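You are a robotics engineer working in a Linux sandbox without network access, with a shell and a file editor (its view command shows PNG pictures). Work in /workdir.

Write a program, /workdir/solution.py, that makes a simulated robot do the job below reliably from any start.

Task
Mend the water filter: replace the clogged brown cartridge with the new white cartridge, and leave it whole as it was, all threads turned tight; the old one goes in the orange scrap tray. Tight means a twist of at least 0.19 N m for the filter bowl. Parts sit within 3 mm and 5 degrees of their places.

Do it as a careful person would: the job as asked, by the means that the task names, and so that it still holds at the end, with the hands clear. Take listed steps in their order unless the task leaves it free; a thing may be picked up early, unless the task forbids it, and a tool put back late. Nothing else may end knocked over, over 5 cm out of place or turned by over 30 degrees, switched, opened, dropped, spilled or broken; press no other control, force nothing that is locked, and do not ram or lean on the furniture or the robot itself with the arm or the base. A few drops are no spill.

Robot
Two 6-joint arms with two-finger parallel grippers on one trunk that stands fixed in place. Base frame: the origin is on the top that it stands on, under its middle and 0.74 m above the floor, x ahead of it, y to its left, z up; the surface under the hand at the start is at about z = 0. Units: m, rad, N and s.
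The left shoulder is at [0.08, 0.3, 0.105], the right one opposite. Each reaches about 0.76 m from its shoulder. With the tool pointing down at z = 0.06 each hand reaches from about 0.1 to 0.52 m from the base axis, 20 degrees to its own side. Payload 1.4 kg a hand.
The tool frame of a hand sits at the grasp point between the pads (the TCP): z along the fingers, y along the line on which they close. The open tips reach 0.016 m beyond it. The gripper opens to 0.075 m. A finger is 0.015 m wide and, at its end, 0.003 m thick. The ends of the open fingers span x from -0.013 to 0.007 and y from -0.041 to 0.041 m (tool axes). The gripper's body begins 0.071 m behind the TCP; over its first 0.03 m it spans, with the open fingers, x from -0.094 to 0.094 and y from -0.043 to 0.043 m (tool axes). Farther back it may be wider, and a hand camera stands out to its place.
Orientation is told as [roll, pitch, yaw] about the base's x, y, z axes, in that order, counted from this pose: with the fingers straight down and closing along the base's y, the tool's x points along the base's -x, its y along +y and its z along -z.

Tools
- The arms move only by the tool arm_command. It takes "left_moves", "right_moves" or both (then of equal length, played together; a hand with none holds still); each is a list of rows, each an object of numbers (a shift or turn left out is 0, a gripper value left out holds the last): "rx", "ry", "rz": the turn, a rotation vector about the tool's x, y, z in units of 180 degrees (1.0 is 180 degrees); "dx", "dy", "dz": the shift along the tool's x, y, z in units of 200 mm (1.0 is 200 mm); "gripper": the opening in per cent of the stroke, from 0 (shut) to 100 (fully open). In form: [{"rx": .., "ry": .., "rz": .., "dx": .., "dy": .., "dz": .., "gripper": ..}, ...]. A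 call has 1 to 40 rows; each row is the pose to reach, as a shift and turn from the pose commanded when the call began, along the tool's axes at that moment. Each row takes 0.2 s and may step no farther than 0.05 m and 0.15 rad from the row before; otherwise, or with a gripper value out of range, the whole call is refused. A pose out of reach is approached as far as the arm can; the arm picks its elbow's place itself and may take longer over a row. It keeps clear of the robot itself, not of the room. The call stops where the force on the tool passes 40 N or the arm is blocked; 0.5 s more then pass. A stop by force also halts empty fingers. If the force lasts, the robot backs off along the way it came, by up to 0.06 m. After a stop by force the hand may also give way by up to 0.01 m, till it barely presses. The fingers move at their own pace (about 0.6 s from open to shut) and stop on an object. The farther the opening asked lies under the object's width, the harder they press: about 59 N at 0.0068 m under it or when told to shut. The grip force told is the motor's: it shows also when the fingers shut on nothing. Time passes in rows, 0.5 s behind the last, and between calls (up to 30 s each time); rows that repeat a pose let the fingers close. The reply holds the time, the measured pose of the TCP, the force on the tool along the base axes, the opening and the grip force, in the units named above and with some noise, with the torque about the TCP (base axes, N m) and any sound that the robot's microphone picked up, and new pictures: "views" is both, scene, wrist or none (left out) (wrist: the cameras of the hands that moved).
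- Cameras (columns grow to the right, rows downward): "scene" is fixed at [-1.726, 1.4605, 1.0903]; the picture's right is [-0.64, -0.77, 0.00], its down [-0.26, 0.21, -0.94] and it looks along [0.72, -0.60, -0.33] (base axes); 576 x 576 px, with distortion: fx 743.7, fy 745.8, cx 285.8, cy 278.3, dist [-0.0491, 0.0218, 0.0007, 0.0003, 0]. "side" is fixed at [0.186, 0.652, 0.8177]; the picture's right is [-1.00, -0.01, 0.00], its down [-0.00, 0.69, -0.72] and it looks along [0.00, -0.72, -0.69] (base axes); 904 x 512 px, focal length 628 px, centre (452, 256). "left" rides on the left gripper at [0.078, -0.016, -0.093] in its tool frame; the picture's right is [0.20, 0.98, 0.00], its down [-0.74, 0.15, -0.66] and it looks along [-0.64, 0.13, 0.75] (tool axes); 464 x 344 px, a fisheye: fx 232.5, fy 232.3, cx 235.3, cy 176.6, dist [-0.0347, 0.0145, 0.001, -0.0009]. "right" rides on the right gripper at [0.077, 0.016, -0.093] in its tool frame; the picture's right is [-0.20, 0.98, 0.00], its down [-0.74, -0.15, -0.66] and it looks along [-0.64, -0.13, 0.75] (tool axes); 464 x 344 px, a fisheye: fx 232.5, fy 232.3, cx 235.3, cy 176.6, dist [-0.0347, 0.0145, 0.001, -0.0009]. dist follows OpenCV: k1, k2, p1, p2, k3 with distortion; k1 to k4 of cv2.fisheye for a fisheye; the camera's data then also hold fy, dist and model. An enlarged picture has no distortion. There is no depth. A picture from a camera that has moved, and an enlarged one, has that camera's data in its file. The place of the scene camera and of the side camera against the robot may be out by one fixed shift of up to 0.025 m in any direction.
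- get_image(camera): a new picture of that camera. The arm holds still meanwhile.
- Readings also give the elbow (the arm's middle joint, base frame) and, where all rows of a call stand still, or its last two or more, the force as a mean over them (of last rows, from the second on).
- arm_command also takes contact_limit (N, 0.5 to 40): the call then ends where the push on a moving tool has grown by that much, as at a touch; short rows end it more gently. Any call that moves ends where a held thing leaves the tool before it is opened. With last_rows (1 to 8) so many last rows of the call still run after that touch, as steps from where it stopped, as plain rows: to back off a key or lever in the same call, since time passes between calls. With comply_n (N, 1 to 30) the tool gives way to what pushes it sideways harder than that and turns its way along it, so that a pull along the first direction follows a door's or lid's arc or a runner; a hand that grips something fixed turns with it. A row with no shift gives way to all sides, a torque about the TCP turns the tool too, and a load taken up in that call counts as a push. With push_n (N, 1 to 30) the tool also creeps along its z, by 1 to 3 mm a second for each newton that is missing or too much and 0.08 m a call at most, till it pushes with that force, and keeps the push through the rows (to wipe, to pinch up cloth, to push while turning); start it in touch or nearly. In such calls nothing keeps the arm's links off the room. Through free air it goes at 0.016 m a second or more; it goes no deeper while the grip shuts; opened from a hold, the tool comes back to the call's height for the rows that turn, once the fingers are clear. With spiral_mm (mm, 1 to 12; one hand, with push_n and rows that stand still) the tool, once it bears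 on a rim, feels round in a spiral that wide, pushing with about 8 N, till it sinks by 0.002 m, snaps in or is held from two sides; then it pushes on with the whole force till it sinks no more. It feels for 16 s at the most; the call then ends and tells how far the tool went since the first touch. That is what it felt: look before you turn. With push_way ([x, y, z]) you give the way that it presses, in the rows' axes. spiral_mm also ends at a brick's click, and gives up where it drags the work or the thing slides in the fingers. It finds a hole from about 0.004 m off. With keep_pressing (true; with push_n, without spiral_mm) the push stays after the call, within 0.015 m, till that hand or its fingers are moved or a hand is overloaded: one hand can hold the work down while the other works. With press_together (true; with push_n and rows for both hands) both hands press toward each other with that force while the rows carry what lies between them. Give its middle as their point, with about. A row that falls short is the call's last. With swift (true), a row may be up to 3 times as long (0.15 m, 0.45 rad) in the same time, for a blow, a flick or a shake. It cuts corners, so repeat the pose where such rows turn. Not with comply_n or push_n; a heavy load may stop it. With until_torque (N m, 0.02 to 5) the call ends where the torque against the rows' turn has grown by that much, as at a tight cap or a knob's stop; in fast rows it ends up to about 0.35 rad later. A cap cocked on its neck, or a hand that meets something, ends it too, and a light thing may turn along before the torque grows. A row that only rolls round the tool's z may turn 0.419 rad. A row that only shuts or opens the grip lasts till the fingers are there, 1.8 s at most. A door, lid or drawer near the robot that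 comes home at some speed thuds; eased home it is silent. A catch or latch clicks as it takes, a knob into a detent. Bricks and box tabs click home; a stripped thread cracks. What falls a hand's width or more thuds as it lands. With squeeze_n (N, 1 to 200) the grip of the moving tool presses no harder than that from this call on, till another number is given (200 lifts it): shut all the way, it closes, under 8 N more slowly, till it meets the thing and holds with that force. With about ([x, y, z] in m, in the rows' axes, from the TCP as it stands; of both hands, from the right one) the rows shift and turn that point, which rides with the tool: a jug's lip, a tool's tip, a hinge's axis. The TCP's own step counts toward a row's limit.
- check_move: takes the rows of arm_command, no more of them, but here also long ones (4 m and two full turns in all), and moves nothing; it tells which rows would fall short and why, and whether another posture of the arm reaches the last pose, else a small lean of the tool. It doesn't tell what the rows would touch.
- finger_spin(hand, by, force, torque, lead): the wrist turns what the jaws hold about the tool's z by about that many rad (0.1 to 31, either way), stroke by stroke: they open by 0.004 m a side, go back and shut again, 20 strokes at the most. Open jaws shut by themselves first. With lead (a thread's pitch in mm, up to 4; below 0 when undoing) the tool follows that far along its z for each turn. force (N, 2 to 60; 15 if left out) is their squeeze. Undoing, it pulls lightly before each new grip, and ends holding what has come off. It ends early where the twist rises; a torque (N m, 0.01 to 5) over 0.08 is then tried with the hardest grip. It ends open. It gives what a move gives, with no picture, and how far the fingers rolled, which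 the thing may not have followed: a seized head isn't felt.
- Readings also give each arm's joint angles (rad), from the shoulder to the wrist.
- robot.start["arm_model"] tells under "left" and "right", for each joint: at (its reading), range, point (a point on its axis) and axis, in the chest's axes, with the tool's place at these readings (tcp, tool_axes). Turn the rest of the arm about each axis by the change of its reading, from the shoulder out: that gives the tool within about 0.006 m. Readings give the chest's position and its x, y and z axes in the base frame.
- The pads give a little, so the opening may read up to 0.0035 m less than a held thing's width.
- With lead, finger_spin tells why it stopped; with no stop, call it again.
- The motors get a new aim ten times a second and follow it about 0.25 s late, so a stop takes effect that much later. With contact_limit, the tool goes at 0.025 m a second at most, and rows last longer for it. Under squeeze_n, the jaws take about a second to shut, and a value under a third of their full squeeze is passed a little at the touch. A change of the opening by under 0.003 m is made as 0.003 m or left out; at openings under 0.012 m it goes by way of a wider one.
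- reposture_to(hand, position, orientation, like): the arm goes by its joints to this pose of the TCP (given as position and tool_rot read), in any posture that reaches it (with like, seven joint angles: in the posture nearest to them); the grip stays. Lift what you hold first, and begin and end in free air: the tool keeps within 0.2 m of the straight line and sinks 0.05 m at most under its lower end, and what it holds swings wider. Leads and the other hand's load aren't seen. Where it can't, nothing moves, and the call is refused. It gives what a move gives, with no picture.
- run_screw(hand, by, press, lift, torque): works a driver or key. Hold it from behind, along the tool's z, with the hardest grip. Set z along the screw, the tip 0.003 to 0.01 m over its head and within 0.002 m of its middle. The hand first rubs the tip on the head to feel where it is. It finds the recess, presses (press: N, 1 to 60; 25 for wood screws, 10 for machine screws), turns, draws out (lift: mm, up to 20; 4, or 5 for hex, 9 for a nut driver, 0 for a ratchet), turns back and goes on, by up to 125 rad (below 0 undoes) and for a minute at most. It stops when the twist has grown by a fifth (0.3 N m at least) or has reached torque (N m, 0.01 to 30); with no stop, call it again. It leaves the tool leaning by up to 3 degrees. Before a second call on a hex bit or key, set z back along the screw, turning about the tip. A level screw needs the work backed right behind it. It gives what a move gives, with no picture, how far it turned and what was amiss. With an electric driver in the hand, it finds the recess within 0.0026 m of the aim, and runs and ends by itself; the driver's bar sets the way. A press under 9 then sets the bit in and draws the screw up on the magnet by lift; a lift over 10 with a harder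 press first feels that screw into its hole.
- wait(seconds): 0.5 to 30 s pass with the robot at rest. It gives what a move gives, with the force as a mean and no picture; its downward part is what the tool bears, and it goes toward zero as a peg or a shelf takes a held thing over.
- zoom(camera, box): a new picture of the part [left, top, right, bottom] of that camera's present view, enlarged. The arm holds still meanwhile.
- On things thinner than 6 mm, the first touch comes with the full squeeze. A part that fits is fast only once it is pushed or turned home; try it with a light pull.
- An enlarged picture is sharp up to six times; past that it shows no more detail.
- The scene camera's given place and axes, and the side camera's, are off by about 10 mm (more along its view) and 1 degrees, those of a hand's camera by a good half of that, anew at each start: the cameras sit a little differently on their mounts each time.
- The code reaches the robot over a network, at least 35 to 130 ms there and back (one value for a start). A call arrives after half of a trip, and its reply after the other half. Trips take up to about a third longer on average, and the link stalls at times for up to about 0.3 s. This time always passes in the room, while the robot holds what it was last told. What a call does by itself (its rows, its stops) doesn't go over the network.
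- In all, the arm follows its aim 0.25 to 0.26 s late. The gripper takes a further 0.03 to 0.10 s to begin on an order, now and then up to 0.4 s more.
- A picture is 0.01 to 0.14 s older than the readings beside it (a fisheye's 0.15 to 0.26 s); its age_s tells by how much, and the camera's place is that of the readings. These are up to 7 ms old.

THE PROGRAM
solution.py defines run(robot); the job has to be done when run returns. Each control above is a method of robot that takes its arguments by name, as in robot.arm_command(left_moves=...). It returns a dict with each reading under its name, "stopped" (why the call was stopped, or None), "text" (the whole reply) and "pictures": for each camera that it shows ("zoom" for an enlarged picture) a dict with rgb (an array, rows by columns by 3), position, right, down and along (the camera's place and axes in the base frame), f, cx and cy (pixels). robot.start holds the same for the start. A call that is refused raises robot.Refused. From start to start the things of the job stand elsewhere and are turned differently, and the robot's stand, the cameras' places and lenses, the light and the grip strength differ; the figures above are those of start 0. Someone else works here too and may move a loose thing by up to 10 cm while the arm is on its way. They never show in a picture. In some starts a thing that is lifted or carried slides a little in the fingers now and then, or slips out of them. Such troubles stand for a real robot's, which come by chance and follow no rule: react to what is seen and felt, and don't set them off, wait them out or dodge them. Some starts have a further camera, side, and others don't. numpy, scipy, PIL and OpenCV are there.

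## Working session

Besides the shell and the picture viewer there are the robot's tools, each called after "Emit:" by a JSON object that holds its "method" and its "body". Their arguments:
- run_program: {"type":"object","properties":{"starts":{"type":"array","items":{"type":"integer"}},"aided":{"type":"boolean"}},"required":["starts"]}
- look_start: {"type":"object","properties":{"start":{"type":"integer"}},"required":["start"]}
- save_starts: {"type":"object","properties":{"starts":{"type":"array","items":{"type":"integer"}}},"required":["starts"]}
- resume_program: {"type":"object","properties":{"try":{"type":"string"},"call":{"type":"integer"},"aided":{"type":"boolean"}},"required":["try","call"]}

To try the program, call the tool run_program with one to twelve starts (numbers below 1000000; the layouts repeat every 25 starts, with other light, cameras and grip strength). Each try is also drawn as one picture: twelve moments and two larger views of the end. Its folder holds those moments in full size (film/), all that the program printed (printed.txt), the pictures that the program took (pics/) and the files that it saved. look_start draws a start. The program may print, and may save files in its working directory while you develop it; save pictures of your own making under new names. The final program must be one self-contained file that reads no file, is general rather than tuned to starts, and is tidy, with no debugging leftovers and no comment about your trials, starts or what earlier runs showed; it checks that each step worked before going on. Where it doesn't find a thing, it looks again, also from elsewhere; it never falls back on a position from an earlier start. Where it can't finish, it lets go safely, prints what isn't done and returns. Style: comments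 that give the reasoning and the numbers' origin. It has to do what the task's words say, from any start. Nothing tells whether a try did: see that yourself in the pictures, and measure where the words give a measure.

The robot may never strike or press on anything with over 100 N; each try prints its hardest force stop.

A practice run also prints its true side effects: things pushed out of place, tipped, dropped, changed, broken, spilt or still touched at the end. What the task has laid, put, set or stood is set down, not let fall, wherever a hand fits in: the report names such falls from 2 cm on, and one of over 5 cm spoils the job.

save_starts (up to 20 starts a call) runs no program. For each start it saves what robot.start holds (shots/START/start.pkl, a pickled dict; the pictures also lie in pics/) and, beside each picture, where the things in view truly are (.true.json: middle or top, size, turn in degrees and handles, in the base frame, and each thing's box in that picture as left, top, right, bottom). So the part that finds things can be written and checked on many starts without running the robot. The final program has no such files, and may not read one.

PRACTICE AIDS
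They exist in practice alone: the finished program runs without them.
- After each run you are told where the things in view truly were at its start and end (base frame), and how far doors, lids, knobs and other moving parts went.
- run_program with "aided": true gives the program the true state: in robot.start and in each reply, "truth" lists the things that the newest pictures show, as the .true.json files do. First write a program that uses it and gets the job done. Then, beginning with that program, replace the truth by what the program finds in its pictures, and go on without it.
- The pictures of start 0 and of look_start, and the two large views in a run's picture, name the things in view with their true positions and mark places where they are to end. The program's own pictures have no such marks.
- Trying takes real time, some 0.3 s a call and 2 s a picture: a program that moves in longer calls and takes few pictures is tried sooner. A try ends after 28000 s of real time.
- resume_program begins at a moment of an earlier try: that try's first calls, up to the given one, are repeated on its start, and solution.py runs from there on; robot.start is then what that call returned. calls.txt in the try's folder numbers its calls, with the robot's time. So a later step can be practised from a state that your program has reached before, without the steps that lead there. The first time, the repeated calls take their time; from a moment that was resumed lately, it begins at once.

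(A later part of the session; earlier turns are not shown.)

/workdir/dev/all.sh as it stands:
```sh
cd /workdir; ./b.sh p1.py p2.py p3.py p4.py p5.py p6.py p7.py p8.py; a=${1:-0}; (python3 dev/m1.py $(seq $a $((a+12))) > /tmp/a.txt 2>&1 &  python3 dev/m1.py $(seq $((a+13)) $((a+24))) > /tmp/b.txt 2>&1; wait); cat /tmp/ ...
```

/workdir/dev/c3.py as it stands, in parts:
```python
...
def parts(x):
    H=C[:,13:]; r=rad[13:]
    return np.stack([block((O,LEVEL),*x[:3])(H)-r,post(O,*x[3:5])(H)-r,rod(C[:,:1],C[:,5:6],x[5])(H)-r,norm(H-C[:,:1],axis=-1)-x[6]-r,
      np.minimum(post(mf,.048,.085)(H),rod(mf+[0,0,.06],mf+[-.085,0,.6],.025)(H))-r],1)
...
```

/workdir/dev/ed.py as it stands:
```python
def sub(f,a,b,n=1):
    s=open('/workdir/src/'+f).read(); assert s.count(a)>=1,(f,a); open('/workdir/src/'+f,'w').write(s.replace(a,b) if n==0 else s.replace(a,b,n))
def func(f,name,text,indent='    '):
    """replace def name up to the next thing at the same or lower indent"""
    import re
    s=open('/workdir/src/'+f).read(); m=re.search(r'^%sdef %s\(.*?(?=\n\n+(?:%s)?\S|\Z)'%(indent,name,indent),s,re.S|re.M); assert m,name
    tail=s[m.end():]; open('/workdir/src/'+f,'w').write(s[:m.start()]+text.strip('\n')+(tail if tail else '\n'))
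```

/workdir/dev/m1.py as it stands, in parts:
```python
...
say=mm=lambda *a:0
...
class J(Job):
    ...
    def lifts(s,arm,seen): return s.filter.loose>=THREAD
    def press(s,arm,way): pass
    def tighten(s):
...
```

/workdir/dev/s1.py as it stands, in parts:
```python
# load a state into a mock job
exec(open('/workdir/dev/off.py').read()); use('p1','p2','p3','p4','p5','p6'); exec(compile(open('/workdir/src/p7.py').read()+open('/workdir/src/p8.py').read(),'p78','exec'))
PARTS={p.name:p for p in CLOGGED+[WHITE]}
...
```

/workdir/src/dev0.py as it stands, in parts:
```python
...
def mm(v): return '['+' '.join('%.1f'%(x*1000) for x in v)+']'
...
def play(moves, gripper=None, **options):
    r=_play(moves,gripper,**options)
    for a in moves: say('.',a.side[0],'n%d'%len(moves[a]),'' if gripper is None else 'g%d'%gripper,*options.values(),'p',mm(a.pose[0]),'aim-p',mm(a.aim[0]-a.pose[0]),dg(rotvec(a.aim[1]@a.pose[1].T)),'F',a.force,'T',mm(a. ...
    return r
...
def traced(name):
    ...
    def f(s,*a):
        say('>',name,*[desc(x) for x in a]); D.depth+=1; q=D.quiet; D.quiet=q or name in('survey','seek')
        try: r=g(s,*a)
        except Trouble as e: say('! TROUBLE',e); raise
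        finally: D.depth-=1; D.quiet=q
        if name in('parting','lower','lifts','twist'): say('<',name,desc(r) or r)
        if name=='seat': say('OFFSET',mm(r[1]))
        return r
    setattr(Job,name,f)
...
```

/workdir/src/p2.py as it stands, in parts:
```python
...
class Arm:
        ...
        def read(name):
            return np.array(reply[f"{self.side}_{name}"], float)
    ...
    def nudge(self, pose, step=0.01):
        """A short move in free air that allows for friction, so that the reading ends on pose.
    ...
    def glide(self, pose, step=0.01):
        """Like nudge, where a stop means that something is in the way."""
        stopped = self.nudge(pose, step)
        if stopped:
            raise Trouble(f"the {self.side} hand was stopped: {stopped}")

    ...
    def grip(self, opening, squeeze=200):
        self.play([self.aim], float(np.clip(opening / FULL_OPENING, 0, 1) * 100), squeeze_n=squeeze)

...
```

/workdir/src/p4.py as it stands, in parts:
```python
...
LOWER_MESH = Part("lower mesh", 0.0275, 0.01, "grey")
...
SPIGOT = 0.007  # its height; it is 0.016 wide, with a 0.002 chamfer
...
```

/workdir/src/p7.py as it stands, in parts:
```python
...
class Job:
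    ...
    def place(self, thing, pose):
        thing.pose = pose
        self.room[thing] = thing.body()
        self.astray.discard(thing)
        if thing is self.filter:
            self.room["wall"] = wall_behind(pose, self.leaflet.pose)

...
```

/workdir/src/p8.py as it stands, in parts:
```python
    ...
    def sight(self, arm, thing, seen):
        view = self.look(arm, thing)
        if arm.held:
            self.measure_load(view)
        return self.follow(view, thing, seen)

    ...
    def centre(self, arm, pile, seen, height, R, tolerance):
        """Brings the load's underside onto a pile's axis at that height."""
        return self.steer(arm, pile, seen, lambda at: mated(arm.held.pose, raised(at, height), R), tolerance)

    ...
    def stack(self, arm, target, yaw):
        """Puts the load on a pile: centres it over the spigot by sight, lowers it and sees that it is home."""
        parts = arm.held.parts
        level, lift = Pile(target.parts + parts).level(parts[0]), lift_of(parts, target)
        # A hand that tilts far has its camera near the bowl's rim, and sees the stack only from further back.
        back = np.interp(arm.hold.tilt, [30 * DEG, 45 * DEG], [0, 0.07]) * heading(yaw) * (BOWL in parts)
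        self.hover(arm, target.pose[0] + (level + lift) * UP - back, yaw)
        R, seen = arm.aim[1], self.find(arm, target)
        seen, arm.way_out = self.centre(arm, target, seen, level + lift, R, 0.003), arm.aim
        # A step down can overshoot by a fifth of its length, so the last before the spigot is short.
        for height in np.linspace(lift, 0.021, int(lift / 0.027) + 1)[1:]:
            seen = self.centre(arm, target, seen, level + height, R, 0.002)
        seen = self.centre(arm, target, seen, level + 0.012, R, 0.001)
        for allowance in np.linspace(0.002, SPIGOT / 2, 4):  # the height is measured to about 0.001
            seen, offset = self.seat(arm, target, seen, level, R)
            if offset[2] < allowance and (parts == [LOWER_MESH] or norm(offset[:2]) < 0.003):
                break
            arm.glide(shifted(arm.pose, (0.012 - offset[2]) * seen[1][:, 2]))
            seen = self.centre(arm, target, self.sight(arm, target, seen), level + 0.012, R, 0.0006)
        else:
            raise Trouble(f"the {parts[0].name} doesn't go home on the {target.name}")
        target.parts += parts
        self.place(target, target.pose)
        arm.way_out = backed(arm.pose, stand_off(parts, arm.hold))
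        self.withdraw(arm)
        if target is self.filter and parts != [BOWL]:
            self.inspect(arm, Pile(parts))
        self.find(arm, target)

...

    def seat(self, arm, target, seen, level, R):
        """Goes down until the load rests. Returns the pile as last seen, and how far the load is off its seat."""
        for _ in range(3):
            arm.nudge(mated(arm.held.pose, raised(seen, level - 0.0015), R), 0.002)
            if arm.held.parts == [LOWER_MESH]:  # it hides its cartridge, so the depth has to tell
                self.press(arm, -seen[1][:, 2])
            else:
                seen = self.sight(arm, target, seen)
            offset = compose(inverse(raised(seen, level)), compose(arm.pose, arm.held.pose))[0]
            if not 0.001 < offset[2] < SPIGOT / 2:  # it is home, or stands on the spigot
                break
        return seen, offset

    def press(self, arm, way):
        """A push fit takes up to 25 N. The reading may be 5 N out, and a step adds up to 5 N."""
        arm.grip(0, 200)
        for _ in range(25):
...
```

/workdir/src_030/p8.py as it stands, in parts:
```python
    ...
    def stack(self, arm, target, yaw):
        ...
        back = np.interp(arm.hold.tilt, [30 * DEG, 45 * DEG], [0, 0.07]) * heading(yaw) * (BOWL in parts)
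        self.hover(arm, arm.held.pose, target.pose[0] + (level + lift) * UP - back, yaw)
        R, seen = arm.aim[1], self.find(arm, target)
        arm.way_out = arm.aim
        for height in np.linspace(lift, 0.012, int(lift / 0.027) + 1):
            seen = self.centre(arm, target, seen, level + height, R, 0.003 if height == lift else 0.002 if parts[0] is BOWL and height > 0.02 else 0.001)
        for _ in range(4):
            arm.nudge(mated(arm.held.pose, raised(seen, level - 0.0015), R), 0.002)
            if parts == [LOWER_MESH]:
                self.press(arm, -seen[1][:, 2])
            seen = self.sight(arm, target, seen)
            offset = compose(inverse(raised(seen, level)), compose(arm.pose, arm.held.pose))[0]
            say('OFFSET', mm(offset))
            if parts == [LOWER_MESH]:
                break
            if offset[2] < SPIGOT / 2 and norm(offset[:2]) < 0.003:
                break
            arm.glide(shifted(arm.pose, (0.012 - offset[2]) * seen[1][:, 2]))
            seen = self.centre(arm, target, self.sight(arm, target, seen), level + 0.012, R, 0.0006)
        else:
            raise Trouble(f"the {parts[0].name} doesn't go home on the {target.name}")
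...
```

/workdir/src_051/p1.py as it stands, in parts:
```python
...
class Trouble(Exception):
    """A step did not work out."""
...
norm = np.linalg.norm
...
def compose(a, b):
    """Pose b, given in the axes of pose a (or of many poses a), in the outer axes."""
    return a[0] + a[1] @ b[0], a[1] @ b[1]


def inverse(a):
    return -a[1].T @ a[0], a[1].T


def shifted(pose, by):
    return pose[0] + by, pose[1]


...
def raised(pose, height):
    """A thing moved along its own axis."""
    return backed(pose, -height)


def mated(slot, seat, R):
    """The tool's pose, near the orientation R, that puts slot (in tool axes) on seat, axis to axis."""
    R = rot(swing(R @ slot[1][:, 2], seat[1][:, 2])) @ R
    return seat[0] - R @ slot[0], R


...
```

```bash
cd /workdir && cat src/p1.py src/p2.py
```

```text
"""Mend the water filter: swap the clogged brown cartridge for the white one.

From the bottom up the filter is: a base bolted to the table, the brown
cartridge, a mesh, the resin cartridge, a mesh, the carbon cartridge, the green
strainer, and over them all the screwed-on bowl. Each part has a spigot on top
and a socket below. A cartridge sits loose on its spigot; the meshes and the
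strainer are push fits, so each comes up with the cartridge under it.

The arms' readings are a centimetre out, and the spigots allow about 2 mm. So
the readings only steer short moves: before every grasp and every fit the hand's
own camera measures the parts against the fingers and against each other.

Units are m, rad and N. A pose is a pair (position, rotation matrix).
"""
import itertools
from collections import namedtuple

import cv2
import numpy as np
from scipy.sparse.csgraph import dijkstra
from scipy.spatial import ConvexHull
from scipy.spatial.distance import cdist
from scipy.spatial.transform import Rotation


class Trouble(Exception):
    """A step did not work out."""


class Blocked(Trouble):
    """An arm finds no clear way to where it should go."""


# ---------------------------------------------------------------- geometry

UP = np.array([0.0, 0.0, 1.0])
LEVEL = np.eye(3)
DOWN = np.diag([-1.0, 1.0, -1.0])  # the tool's axes with the fingers straight down
DEG = np.pi / 180
norm = np.linalg.norm


def rot(vector):
    vector = np.asarray(vector, float)
    return Rotation.from_rotvec(vector.reshape(-1, 3)).as_matrix().reshape(vector.shape + (3,))


def rotvec(R):
    return Rotation.from_matrix(R).as_rotvec()


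def yawed(angle):
    return rot(np.multiply.outer(angle, UP))


def heading(angle):
    return np.stack([np.cos(angle), np.sin(angle), 0 * angle], -1)


def bearing(vector):
    return np.arctan2(vector[..., 1], vector[..., 0])


def leaning(yaw, tilt):
    """The tool with its fingers tilted from straight down toward the heading yaw."""
    return yawed(yaw) @ rot(np.multiply.outer(tilt, [0, -1, 0])) @ DOWN


def swing(a, b):
    """The shortest rotation vector that turns the unit vector a into b."""
    axis = np.cross(a, b)
    return axis * np.arctan2(norm(axis), a @ b) / (norm(axis) + 1e-12)


def compose(a, b):
    """Pose b, given in the axes of pose a (or of many poses a), in the outer axes."""
    return a[0] + a[1] @ b[0], a[1] @ b[1]


def inverse(a):
    return -a[1].T @ a[0], a[1].T


def shifted(pose, by):
    return pose[0] + by, pose[1]


def backed(pose, distance):
    """The tool drawn back along its fingers."""
    return pose[0] - distance * pose[1][..., 2], pose[1]


def raised(pose, height):
    """A thing moved along its own axis."""
    return backed(pose, -height)


def mated(slot, seat, R):
    """The tool's pose, near the orientation R, that puts slot (in tool axes) on seat, axis to axis."""
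    R = rot(swing(R @ slot[1][:, 2], seat[1][:, 2])) @ R
    return seat[0] - R @ slot[0], R


def arc(pose, axis, angle, step):
    """Poses that swing about the z of the pose axis."""
    turns = rot(np.outer(np.linspace(0, angle, int(abs(angle) / step) + 2), axis[1][:, 2]))
    return list(zip(axis[0] + turns @ (pose[0] - axis[0]), turns @ pose[1]))


def bent(poses, by):
    """The same path, shifted little by little until it ends that much aside."""
    return [shifted(pose, by * share) for pose, share in zip(poses, np.linspace(0, 1, len(poses)))]


def circle(radius, z, n=12):
    return radius * heading(np.arange(n) * 2 * np.pi / n) + z * UP


def between(a, b, n):
    """n poses in even steps from a to b, without a itself."""
    turn = rotvec(b[1] @ a[1].T)
    return [(a[0] + (b[0] - a[0]) * k / n, rot(turn * k / n) @ a[1]) for k in range(1, n + 1)]


# -------------------------------------------------------------- kinematics
# Lengths and joint ranges are those of robot.start["arm_model"].

UPPER_ARM, FOREARM, ELBOW_KINK = 0.264, 0.2522, 0.2403
SHOULDER_OUT, SHOULDER_UP, WRIST_LINK = 0.02, 0.105, 0.074
WRIST = np.array([-0.044, 0.0, -0.167])  # where the last two axes cross, in tool axes
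JOINT_LOW = np.array([-2.58, -1.53, 0.04, -1.53, -1.53, -2.05])
JOINT_HIGH = np.array([2.58, 2.05, 3.05, 1.53, 1.53, 2.05])


def solve_arm(foot, p, R):
    """Joint angles for tool poses, how far they are inside their ranges, and the arm's corners."""
    wrist = p + R @ WRIST
    azimuth = bearing(wrist - foot)
    out, across = heading(azimuth), heading(azimuth + np.pi / 2)
    x, z = R[..., 0], R[..., 2]
    pitch = np.arctan2((z * out).sum(-1), z[..., 2]) % (2 * np.pi)
    side = np.arcsin(np.clip((z * across).sum(-1), -1, 1))
    link = np.sin(pitch)[..., None] * out + np.cos(pitch)[..., None] * UP
    back = np.cross(across, link)
    roll = np.arctan2((np.cross(back, x) * z).sum(-1), (back * x).sum(-1))
    shoulder, knuckle = foot + SHOULDER_OUT * out + SHOULDER_UP * UP, wrist - WRIST_LINK * link
    span = knuckle - shoulder
    length = norm(span, axis=-1)
    bend = np.arccos(np.clip((length**2 - UPPER_ARM**2 - FOREARM**2) / (2 * UPPER_ARM * FOREARM), -1, 1))
    lift = np.arctan2((span * out).sum(-1), span[..., 2]) - np.arctan2(
        FOREARM * np.sin(bend), UPPER_ARM + FOREARM * np.cos(bend))
    q = np.stack([azimuth, lift, bend + ELBOW_KINK, pitch - lift - bend - ELBOW_KINK, side, roll], -1)
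    # A stretched elbow or a wrist over the foot's axis needs wide swings for small steps.
    room = np.minimum.reduce([np.minimum(q - JOINT_LOW, JOINT_HIGH - q).min(-1), 5 * (0.515 - length),
                              10 * (((wrist - foot) * out).sum(-1) - 0.05)])
    elbow = shoulder + UPPER_ARM * (np.sin(lift)[..., None] * out + np.cos(lift)[..., None] * UP)
    return q, room, (shoulder, elbow, knuckle, wrist, back)


def tool_at(foot, q):
    """The tool's poses at these joint angles."""
    azimuth, lift, bend, wrist_pitch, side, roll = np.moveaxis(q, -1, 0)[..., None]
    out, across = heading(azimuth[..., 0]), heading(azimuth[..., 0] + np.pi / 2)
    upper, fore, link = (np.sin(angle) * out + np.cos(angle) * UP
                         for angle in (lift, lift + bend - ELBOW_KINK, lift + bend + wrist_pitch))
    wrist = foot + SHOULDER_OUT * out + SHOULDER_UP * UP + UPPER_ARM * upper + FOREARM * fore + WRIST_LINK * link
    z, back = np.cos(side) * link + np.sin(side) * across, np.cross(across, link)
    x = np.cos(roll) * back + np.sin(roll) * np.cross(z, back)
    R = np.stack([x, np.cross(z, x), z], -1)
    return wrist - R @ WRIST, R


# --------------------------------------------------------------- obstacles
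# An obstacle is a function that gives each point's distance from it.

def post(centre, radius, top):
    def distance(X):
        out, over = norm(X[..., :2] - centre[:2], axis=-1) - radius, X[..., 2] - top
        return np.hypot(np.maximum(out, 0), np.maximum(over, 0)) + np.minimum(np.maximum(out, over), 0)
    return distance


def convex(pose, faces):
    """A body bounded by faces (normal, offset) in its own axes."""
    normals = np.array([n for n, _ in faces], float)
    offsets = np.array([d for _, d in faces])
    return lambda X: ((X - pose[0]) @ pose[1] @ normals.T - offsets).max(-1)


def block(pose, half_x, half_y, top):
    def distance(X):
        local = (X - pose[0]) @ pose[1]
        beyond = np.concatenate([abs(local[..., :2]), local[..., 2:]], -1) - [half_x, half_y, top]
        return norm(np.maximum(beyond, 0), axis=-1) + np.minimum(beyond.max(-1), 0)
    return distance


def rod(a, b, radius):
    def distance(X):
        along = ((X - a) * (b - a)).sum(-1) / ((b - a)**2).sum(-1)
        return norm(X - a - np.clip(along, 0, 1)[..., None] * (b - a), axis=-1) - radius
    return distance


def balls(centres, radii):
    return lambda X: (cdist(X.reshape(-1, 3), centres) - radii).min(-1).reshape(X.shape[:-1])


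def fixtures():
    """The table and the robot's own mast, which leans back from a round foot at the origin."""
    return {"table": lambda X: X[..., 2],
            "mast foot": post(np.zeros(3), 0.04, 0.085),
            "mast": rod(np.array([0.01, 0, 0.06]), np.array([-0.145, 0, 0.6]), 0.021)}


def unseen(foot):
    """What has to be reckoned with before the first look, on either side, around an arm's foot.

    From 0.2 out, things may stand that are as tall as the leaflet. And where the robot
    stands across a corner of the table, the wall passes as near behind the foot, at 45 degrees.
    """
    def distance(X):
        x, y = X[..., 0] - foot[0], abs(X[..., 1]) - abs(foot[1])
        return np.minimum(np.maximum(X[..., 2] - 0.27, 0.2 - np.hypot(x, y)), 0.2 + (x - y) / np.sqrt(2))
    return distance


# The hand as balls (x, y, z, radius) in tool axes, sized from pictures of it and from
# the robot's description. A finger's y counts from its inner face.
FINGER_BALLS = np.array([[1, 2, 10, 7], [-6, 4, -8, 12], [-22, 6, -24, 12], [0, 10, -32, 14],
                         [-42, 12, -46, 17], [-2, 15, -55, 18], [-70, 12, -66, 15]]) / 1000
PALM_BALLS = np.array([[x, y, -89, 18] for x in (-78, -44, -10) for y in (-32, 0, 32)]
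                      + [[-44, 0, -125, 36], [30, 0, -100, 12], [55, 0, -100, 12]]) / 1000
CAMERA_BALL = np.array([0.087, 0.018, -0.11, 0.02])  # on the right hand; mirrored on the left


# -------------------------------------------------------------------- arms

FULL_OPENING = 0.075
OUT_OF_REACH = "out of reach"  # the robot's words for a row that fell short
DRAG = np.array([0.13, 0.16, 0.13, 0.5, 0.45, 0.5]) * DEG  # two thirds of the lag that friction gives each joint
LEVER = np.array([0.3, 0.3, 0.3, 0.24, 0.17, 0.12])  # about how far the hand moves per radian of each joint


def camera_pose(picture):
    axes = np.transpose([picture[name] for name in ("right", "down", "along")])
    return np.array(picture["position"], float), Rotation.from_matrix(axes).as_matrix()


class Arm:
    """One arm: its readings, its shape, and moves that check their own outcome."""

    def __init__(self, robot, side, room):
        self.robot, self.side, self.room = robot, side, room
        self.mirror = np.array([1, 1 if side == "right" else -1, 1])
        self.foot = np.array(robot.start["arm_model"][side]["point"][0]) * [1, 1, 0]
        self.base = block((self.foot, LEVEL), 0.032, 0.105, 0.056)  # as check_move has it
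        self.other = None
        self.held = None  # the pile in the fingers, with its pose in tool axes
        self.hold = self.stance = None  # how it was taken, and how it seemed to lean as it stood
        self.way_out = None  # where to draw back to while the hand is at work on something
        self.rest = self.look_pose(-30, 0, 0.3)  # with the elbow over the foot, out of the other hand's way
        self.failed = []  # joint angles at which something went wrong
        self.table_tint = None
        self.note(robot.start)
        # The camera's pose in tool axes, as the robot gives it and as measured.
        self.given_camera = self.camera = compose(inverse(self.pose), camera_pose(robot.start["pictures"][side]))
        self.aim = self.pose  # the commanded pose; the soft joints rest a few mm off it

    def note(self, reply):
        def read(name):
            return np.array(reply[f"{self.side}_{name}"], float)
        self.pose = read("position"), Rotation.from_euler("xyz", read("tool_rot")).as_matrix() @ DOWN
        self.force, self.torque, self.gap = read("ft_force"), read("torque"), float(read("finger_gap"))

    def misses(self, pile):
        """Whether the fingers have shut too far to be holding a pile."""
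        return self.gap < 2 * pile.reach - 0.012

    def shed(self, part):
        """Notes that this part, the lowest of the load, is gone."""
        self.held = Pile(self.held.parts[1:], raised(self.held.pose, part.height))
        self.hold = Hold(self.hold.height - part.height, self.hold.tilt)

    def underside(self):
        """The pose, in tool axes, of the side on which the load is set down: the one that faces from the palm."""
        return self.held.pose if self.held.pose[1][2, 2] < 0 else compose(self.held.pose, UPSIDE_DOWN)

    def slide(self):
        """How far the load has slid down since it was taken."""
        p, R = self.underside()
        return (PINCH - p) @ R[:, 2] - self.hold.height

    def azimuth(self, point):
        return bearing(point - self.foot)

    def body(self, p, R, opening=None):
        """Balls that cover the arm at these poses: 13 for the links, then palm, fingers and load.

        With an opening, the hand is taken to be empty and that far open.
        """
        _, room, (shoulder, elbow, knuckle, wrist, back) = solve_arm(self.foot, p, R)
        links = [shoulder + (elbow - shoulder) * t for t in np.linspace(0, 1, 6)]
        links += [elbow + (knuckle - elbow) * t for t in np.linspace(0.2, 1, 5)] + [wrist, wrist - 0.06 * back]
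        radii = [0.05] + [0.035] * 4 + [0.045] + [0.03] * 4 + [0.04, 0.036, 0.036]
        finger = FINGER_BALLS + [0, (opening or self.gap) / 2, 0, 0]
        hand = np.vstack([PALM_BALLS, CAMERA_BALL * [*self.mirror, 1], finger, finger * [1, -1, 1, 1]]
                         + ([self.held.balls()] if self.held and not opening else []))
        centres = p[..., None, :] + hand[:, :3] @ np.swapaxes(R, -1, -2)
        return np.concatenate([np.stack(links, -2), centres], -2), np.r_[radii, hand[:, 3]], room

    def clearance(self, p, R, target=None, opening=None):
        """Least distance from anything at each pose; the end of a joint's range counts as near.

        With a target, the poses are those of some later work on it: the hand may meet
        it, the fingers may come near the table, and the other arm will be at rest.
        """
        centres, radii, room = self.body(p, R, opening)
        hand, fingers = 13, 14 + len(PALM_BALLS)
        other = self.other.body(*self.other.rest, FULL_OPENING) if target else self.other.body(*self.other.pose)
        other[1][5] = 0.09  # the robot's own guard keeps this far from an elbow
        obstacles = {**self.room, "arm": balls(*other[:2]), "its base": self.other.base}
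        least = 0.15 * (room - 0.03)
        for key, distance in obstacles.items():
            part = slice(1, hand if key is target else fingers if target and key == "table" else None)
            least = np.minimum(least, (distance(centres[..., part, :]) - radii[part]).min(-1))
        for own in (self.base, rod(centres[..., :1, :], centres[..., 5:6, :], 0.036)):
            least = np.minimum(least, (own(centres[..., hand:, :]) - radii[hand:]).min(-1))
        return least

    def look_pose(self, inward, roll, reach=0.26):
        """A pose high over everything: the leaflet is 0.265 m tall, and z = 0.33 needs this much tilt."""
        azimuth, roll = np.array([inward, roll]) * self.mirror[1] * DEG
        return self.foot + reach * heading(azimuth) + 0.33 * UP, leaning(azimuth, 52 * DEG) @ yawed(roll)

    def rows(self, poses, gripper=None):
        rows, last = [], np.zeros(3)
        for pose in poses:
            shift, turn = compose(inverse(self.aim), pose)
            turn = rotvec(turn)
            # Past half a turn the vector has to go on growing, or the wrist would go back the other way.
            long_way = turn * (1 - 2 * np.pi / (norm(turn) + 1e-9))
            last = min(turn, long_way, key=lambda v: norm(v - last) + 1e-6 * norm(v))
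            row = dict(zip(("dx", "dy", "dz", "rx", "ry", "rz"), np.r_[shift / 0.2, last / np.pi].tolist()))
            rows.append(row if gripper is None else dict(row, gripper=gripper))
        return rows

    def play(self, poses, gripper=None, **options):
        return play({self: poses}, gripper, **options)

    def reaches(self, poses):
        """Asks the robot, whose guard knows its shape better. The first rows may lead out of a tight spot."""
        picks = np.unique(np.linspace(min(2, len(poses) - 1), len(poses) - 1, 40).astype(int))
        reply = self.robot.check_move(**{self.side + "_moves": self.rows([poses[k] for k in picks])})
        return "every row is in reach" in reply["text"]

    def line(self, pose, step=0.02, start=None):
        start = start or self.aim
        size = max(norm(pose[0] - start[0]), 0.2 * norm(rotvec(pose[1] @ start[1].T)))
        return between(start, pose, max(1, int(np.ceil(size / step))))

    def joints(self, pose):
        return solve_arm(self.foot, *pose)[0]

    def nudge(self, pose, step=0.01):
        """A short move in free air that allows for friction, so that the reading ends on pose.

        Any lag beyond friction's comes from a load or from a stop. Counting the aim anew leaves it in place.
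        """
        now, goal = self.joints(self.pose), self.joints(pose)
        lag = np.clip(self.joints(self.aim) - now, -1.5 * DRAG, 1.5 * DRAG)
        self.aim = tool_at(self.foot, now + lag)
        lead = np.clip(lag + 3 * (goal - now), np.minimum(lag, -DRAG), np.maximum(lag, DRAG))
        aim = tool_at(self.foot, goal + lead)
        return self.play(self.line(aim, step) + [aim])

    def glide(self, pose, step=0.01):
        """Like nudge, where a stop means that something is in the way."""
        stopped = self.nudge(pose, step)
        if stopped:
            raise Trouble(f"the {self.side} hand was stopped: {stopped}")

    def back_out(self):
        """Draws back from the work, as far as the joints allow."""
        way_out, self.way_out = self.way_out, None
        stopped = self.nudge(way_out)
        if stopped and stopped != OUT_OF_REACH:
            raise Trouble(f"the {self.side} hand was stopped as it drew back: {stopped}")

    def grip(self, opening, squeeze=200):
        self.play([self.aim], float(np.clip(opening / FULL_OPENING, 0, 1) * 100), squeeze_n=squeeze)

    def lean(self, R):
        """How far the load leans with the tool at these orientations."""
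        return np.arccos(abs(R[..., 2, :] @ self.held.pose[1][:, 2]).clip(0, 1)) if self.held else 0

    def route(self, goal, margin, steepest, seed):
        """Poses from here to goal, along a roadmap of straight moves of the joints that favours open space."""
        rng, count = np.random.default_rng(seed), 500 * (seed + 1)
        ends = np.array([self.joints(self.aim), self.joints(goal)])
        azimuth = rng.uniform(ends[:, 0].min() - 0.5, ends[:, 0].max() + 0.5, count)
        p = self.foot + rng.uniform(0.14, 0.38, (count, 1)) * heading(azimuth) + rng.uniform(0.1, 0.38, (count, 1)) * UP
        yaw = azimuth + rng.normal(0, 0.8, count)
        if steepest < 30 * DEG:
            R = yawed(yaw - bearing(goal[1][:, 1]) + np.pi / 2) @ goal[1]
        else:
            R = leaning(yaw, rng.uniform(0, 90 * DEG, count)) @ yawed(rng.normal(0, 0.6, count))
        free = (self.clearance(p, R) > 0.025) & (self.lean(R) < steepest)
        spread = solve_arm(self.foot, p, R)[0][free][:60 * (seed + 1)]
        near = np.repeat(ends, 80, 0) + rng.normal(size=(160, 6)) * rng.uniform(0.05, 0.3, (160, 1))

        def clearance(q):
            p, R = tool_at(self.foot, q)
            return np.where(self.lean(R) < steepest, self.clearance(p, R), -1)

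        def toll(clear):
            return 1 + (np.maximum(0.05 - clear, 0) / 0.012)**2

        near = near[np.argsort(-clearance(near).reshape(2, 80))[:, :12] + [[0], [80]]].reshape(-1, 6)
        nodes = np.vstack([ends, near, spread])
        least = min(margin, clearance(ends).min() - 0.002)
        length = norm((nodes[:, None] - nodes) * LEVER, axis=-1) + 1e-6
        cost, checked = length + 0.03, set()  # what a move costs at least, until it has been checked
        while True:
            total, previous = dijkstra(np.where(np.isfinite(cost), cost, 0), indices=1, return_predecessors=True)
            if not np.isfinite(total[0]):
                return None
            chain = [0]
            while chain[-1] != 1:
                chain.append(previous[chain[-1]])
            unchecked = [move for move in zip(chain, chain[1:]) if move not in checked]
            if not unchecked:
                break
            for i, j in unchecked:
                clear = clearance(np.linspace(nodes[i], nodes[j], int(length[i, j] / 0.015) + 2))
                cost[i, j] = cost[j, i] = (0.03 + length[i, j] * toll(clear).mean()) if clear.min() > least else np.inf
                checked |= {(i, j), (j, i)}
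        q = np.vstack([np.linspace(nodes[i], nodes[j], int(length[i, j] / 0.004) + 2)[1:]
                       for i, j in zip(chain, chain[1:])])
        poses = [self.aim]
        for pose in zip(*tool_at(self.foot, q)):
            if len(self.line(pose, 0.022, poses[-1])) > 1:
                poses.append(pose)
        return poses[1:] + self.line(goal, 0.022, poses[-1])

    def travel(self, goal):
        """Takes a way that leaves room for the readings' error and keeps a load level, if there is one."""
        level = max(self.lean(self.aim[1]), self.lean(goal[1])) + 15 * DEG if self.held else np.pi
        steep = level if self.held and CARBON in self.held.parts else np.pi  # it stands loose on its mesh
        for seed, (margin, steepest) in enumerate([(0.024, level), (0.012, level), (0.012, steep), (0.012, steep)]):
            poses = self.route(goal, margin, steepest, seed)
            if poses and self.reaches(poses):
                stopped = self.play(poses + [goal])
                if stopped:
                    raise Trouble(f"the {self.side} arm was stopped on its way: {stopped}")
                return
        self.failed.append(self.joints(goal))
        raise Blocked(f"the {self.side} arm finds no clear way")


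def play(moves, gripper=None, **options):
    """Plays lists of poses on one or both arms. Returns why the robot stopped or fell short, or None."""
    count, robot = max(len(poses) for poses in moves.values()), next(iter(moves)).robot
    for first in range(0, count, 40):
        picks = range(first, min(first + 40, count))
        parts = {arm: [poses[min(k, len(poses) - 1)] for k in picks] for arm, poses in moves.items()}
        reply = robot.arm_command(**{arm.side + "_moves": arm.rows(poses, gripper) for arm, poses in parts.items()},
                                  **options)
        stopped = reply["stopped"] or (OUT_OF_REACH if OUT_OF_REACH in reply["text"] else None)
        for arm, poses in parts.items():
            arm.note(reply)
            arm.other.note(reply)
            arm.aim = arm.pose if stopped else poses[-1]
        if stopped:
            return stopped
    return None


def rise(arm):
    """Poses from the start up to looking height, before anything is known of the table.

    The hand tilts late, unless its reach asks for it sooner, and its camera keeps over one
    spot. So it sweeps little space that it didn't fill at the start.
    """
    p, R = arm.aim
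    azimuth, camera = arm.azimuth(p), CAMERA_BALL[:3] * [1, 0, 1]
    poses, spot = [arm.aim], p + R @ camera
    for z in np.linspace(p[2], 0.33, 16)[1:]:
        tilts = np.linspace(np.interp(z, [0.17, 0.33], [0, 50]), 60, 40) * DEG
        turned = rot(-np.outer(tilts, heading(azimuth + np.pi / 2))) @ R
        places = (spot - turned @ camera) * [1, 1, 0] + z * UP
        k = np.argmax(solve_arm(arm.foot, places, turned)[1] > 0.06)
        poses += arm.line((places[k], turned[k]), 0.025, poses[-1])
    return poses[1:]
```

```bash
cd /workdir && rm -rf src_055 && cp -r src src_055 && python3 - <<'EOF'
exec(open('dev/ed.py').read())
s=open('src/p8.py').read()
a=s.index("        for allowance in np.linspace(0.002, SPIGOT / 2, 4):")
b=s.index("        target.parts += parts\n        self.place(target, target.pose)")
s=s[:a]+"""        if parts == [LOWER_MESH]:
            self.press(arm, seen, level, R)
        else:
            self.seat(arm, target, seen, level, R)
"""+s[b:]
open('src/p8.py','w').write(s)
func('p8.py','seat','''
    def seat(self, arm, target, seen, level, R):
        """Goes down until a picture shows the load home. From on top of the spigot it is lifted and centred anew."""
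        for allowance in np.linspace(0.002, SPIGOT / 2, 4):  # the height is measured to about 0.001
            for _ in range(3):
                arm.nudge(mated(arm.held.pose, raised(seen, level - 0.0015), R), 0.002)
                seen = self.sight(arm, target, seen)
                offset = compose(inverse(raised(seen, level)), compose(arm.pose, arm.held.pose))[0]
                if not 0.001 < offset[2] < SPIGOT / 2:  # it is home, or stands on the spigot
                    break
            if offset[2] < allowance and norm(offset[:2]) < 0.003:
                return
            arm.glide(shifted(arm.pose, (0.012 - offset[2]) * seen[1][:, 2]))
            seen = self.centre(arm, target, self.sight(arm, target, seen), level + 0.012, R, 0.0006)
        raise Trouble(f"the {arm.held.parts[0].name} doesn't go home on the {target.name}")
''')
func('p8.py','press','''
    def press(self, arm, seen, level, R):
        """Presses the mesh on. It hides its cartridge from here, so the check is that the two come up together.

        A push fit takes up to 25 N. The reading may be 5 N out, and a step adds up to 5 N.
        """
        arm.nudge(mated(arm.held.pose, raised(seen, level - 0.0015), R), 0.002)
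        arm.grip(0, 200)
        axis = seen[1][:, 2]
        for _ in range(25):
            stopped = arm.play([shifted(arm.aim, -0.0015 * axis)])
            if stopped or arm.force @ axis > 30:
                break
        met = stopped or arm.force @ axis > 12  # more than friction gives in free air
        arm.play([arm.pose])
        if not met:
            raise Trouble("the mesh meets nothing to press on")
''')
sub('dev0.py',"        if name=='seat': say('OFFSET',mm(r[1]))\n","")
s=open('dev/m1.py').read().replace("def press(s,arm,way): pass","def press(s,arm,seen,level,R): arm.nudge(mated(arm.held.pose, raised(seen, level), R), 0.002)")
open('dev/m1.py','w').write(s)
EOF
sed -n '/def stack/,/def pull_apart/p' src/p8.py; awk 'length>120' src/p?.py
```

```text
    def stack(self, arm, target, yaw):
        """Puts the load on a pile: centres it over the spigot by sight, lowers it and sees that it is home."""
        parts = arm.held.parts
        level, lift = Pile(target.parts + parts).level(parts[0]), lift_of(parts, target)
        # A hand that tilts far has its camera near the bowl's rim, and sees the stack only from further back.
        back = np.interp(arm.hold.tilt, [30 * DEG, 45 * DEG], [0, 0.07]) * heading(yaw) * (BOWL in parts)
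        self.hover(arm, target.pose[0] + (level + lift) * UP - back, yaw)
        R, seen = arm.aim[1], self.find(arm, target)
        seen, arm.way_out = self.centre(arm, target, seen, level + lift, R, 0.003), arm.aim
        # A step down can overshoot by a fifth of its length, so the last before the spigot is short.
        for height in np.linspace(lift, 0.021, int(lift / 0.027) + 1)[1:]:
            seen = self.centre(arm, target, seen, level + height, R, 0.002)
        seen = self.centre(arm, target, seen, level + 0.012, R, 0.001)
        if parts == [LOWER_MESH]:
            self.press(arm, seen, level, R)
        else:
            self.seat(arm, target, seen, level, R)
        target.parts += parts
        self.place(target, target.pose)
        arm.way_out = backed(arm.pose, stand_off(parts, arm.hold))
        self.withdraw(arm)
        if target is self.filter and parts != [BOWL]:
            self.inspect(arm, Pile(parts))
        self.find(arm, target)

    def inspect(self, arm, load):
        """Sees that parts still sit square on the filter once let go. Cocked ones are gripped again as they stand."""
        view = self.look(arm, self.filter)
        place = raised(first_sight(view, self.filter).pose, self.filter.level(load.parts[0]))
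        sight = view.fit_widely(load.shape(), place, likely(0.005, 0.1), load.pivot)
        there = sight.match > load.least_match
        if there and norm(swing(place[1][:, 2], sight.pose[1][:, 2])) < 5 * DEG:
            return
        del self.filter.parts[-len(load.parts):]
        self.place(self.filter, self.filter.pose)
        self.mislay(load, place[0])
        if there:
            seen = self.close_in(arm, load, sight.pose, inverse(grasp(arm.hold, 0)), stand_off(load.parts, arm.hold))
            self.clasp(arm, 2 * load.reach, SQUEEZE)
            load.pose = compose(inverse(arm.pose), self.sight(arm, load, seen))
            self.forget(load)
            arm.held, arm.way_out = load, shifted(arm.pose, lift_of(load.parts, self.filter) * UP)
        raise Trouble(f"the {load.name} didn't stay square on the filter")

    def seat(self, arm, target, seen, level, R):
        """Goes down until a picture shows the load home. From on top of the spigot it is lifted and centred anew."""
        for allowance in np.linspace(0.002, SPIGOT / 2, 4):  # the height is measured to about 0.001
            for _ in range(3):
                arm.nudge(mated(arm.held.pose, raised(seen, level - 0.0015), R), 0.002)
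                seen = self.sight(arm, target, seen)
                offset = compose(inverse(raised(seen, level)), compose(arm.pose, arm.held.pose))[0]
                if not 0.001 < offset[2] < SPIGOT / 2:  # it is home, or stands on the spigot
                    break
            if offset[2] < allowance and norm(offset[:2]) < 0.003:
                return
            arm.glide(shifted(arm.pose, (0.012 - offset[2]) * seen[1][:, 2]))
            seen = self.centre(arm, target, self.sight(arm, target, seen), level + 0.012, R, 0.0006)
        raise Trouble(f"the {arm.held.parts[0].name} doesn't go home on the {target.name}")

    def press(self, arm, seen, level, R):
        """Presses the mesh on. It hides its cartridge from here, so the check is that the two come up together.

        A push fit takes up to 25 N. The reading may be 5 N out, and a step adds up to 5 N.
        """
        arm.nudge(mated(arm.held.pose, raised(seen, level - 0.0015), R), 0.002)
        arm.grip(0, 200)
        axis = seen[1][:, 2]
        for _ in range(25):
            stopped = arm.play([shifted(arm.aim, -0.0015 * axis)])
            if stopped or arm.force @ axis > 30:
                break
        met = stopped or arm.force @ axis > 12  # more than friction gives in free air
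        arm.play([arm.pose])
        if not met:
            raise Trouble("the mesh meets nothing to press on")

    def pull_apart(self, arm):
```

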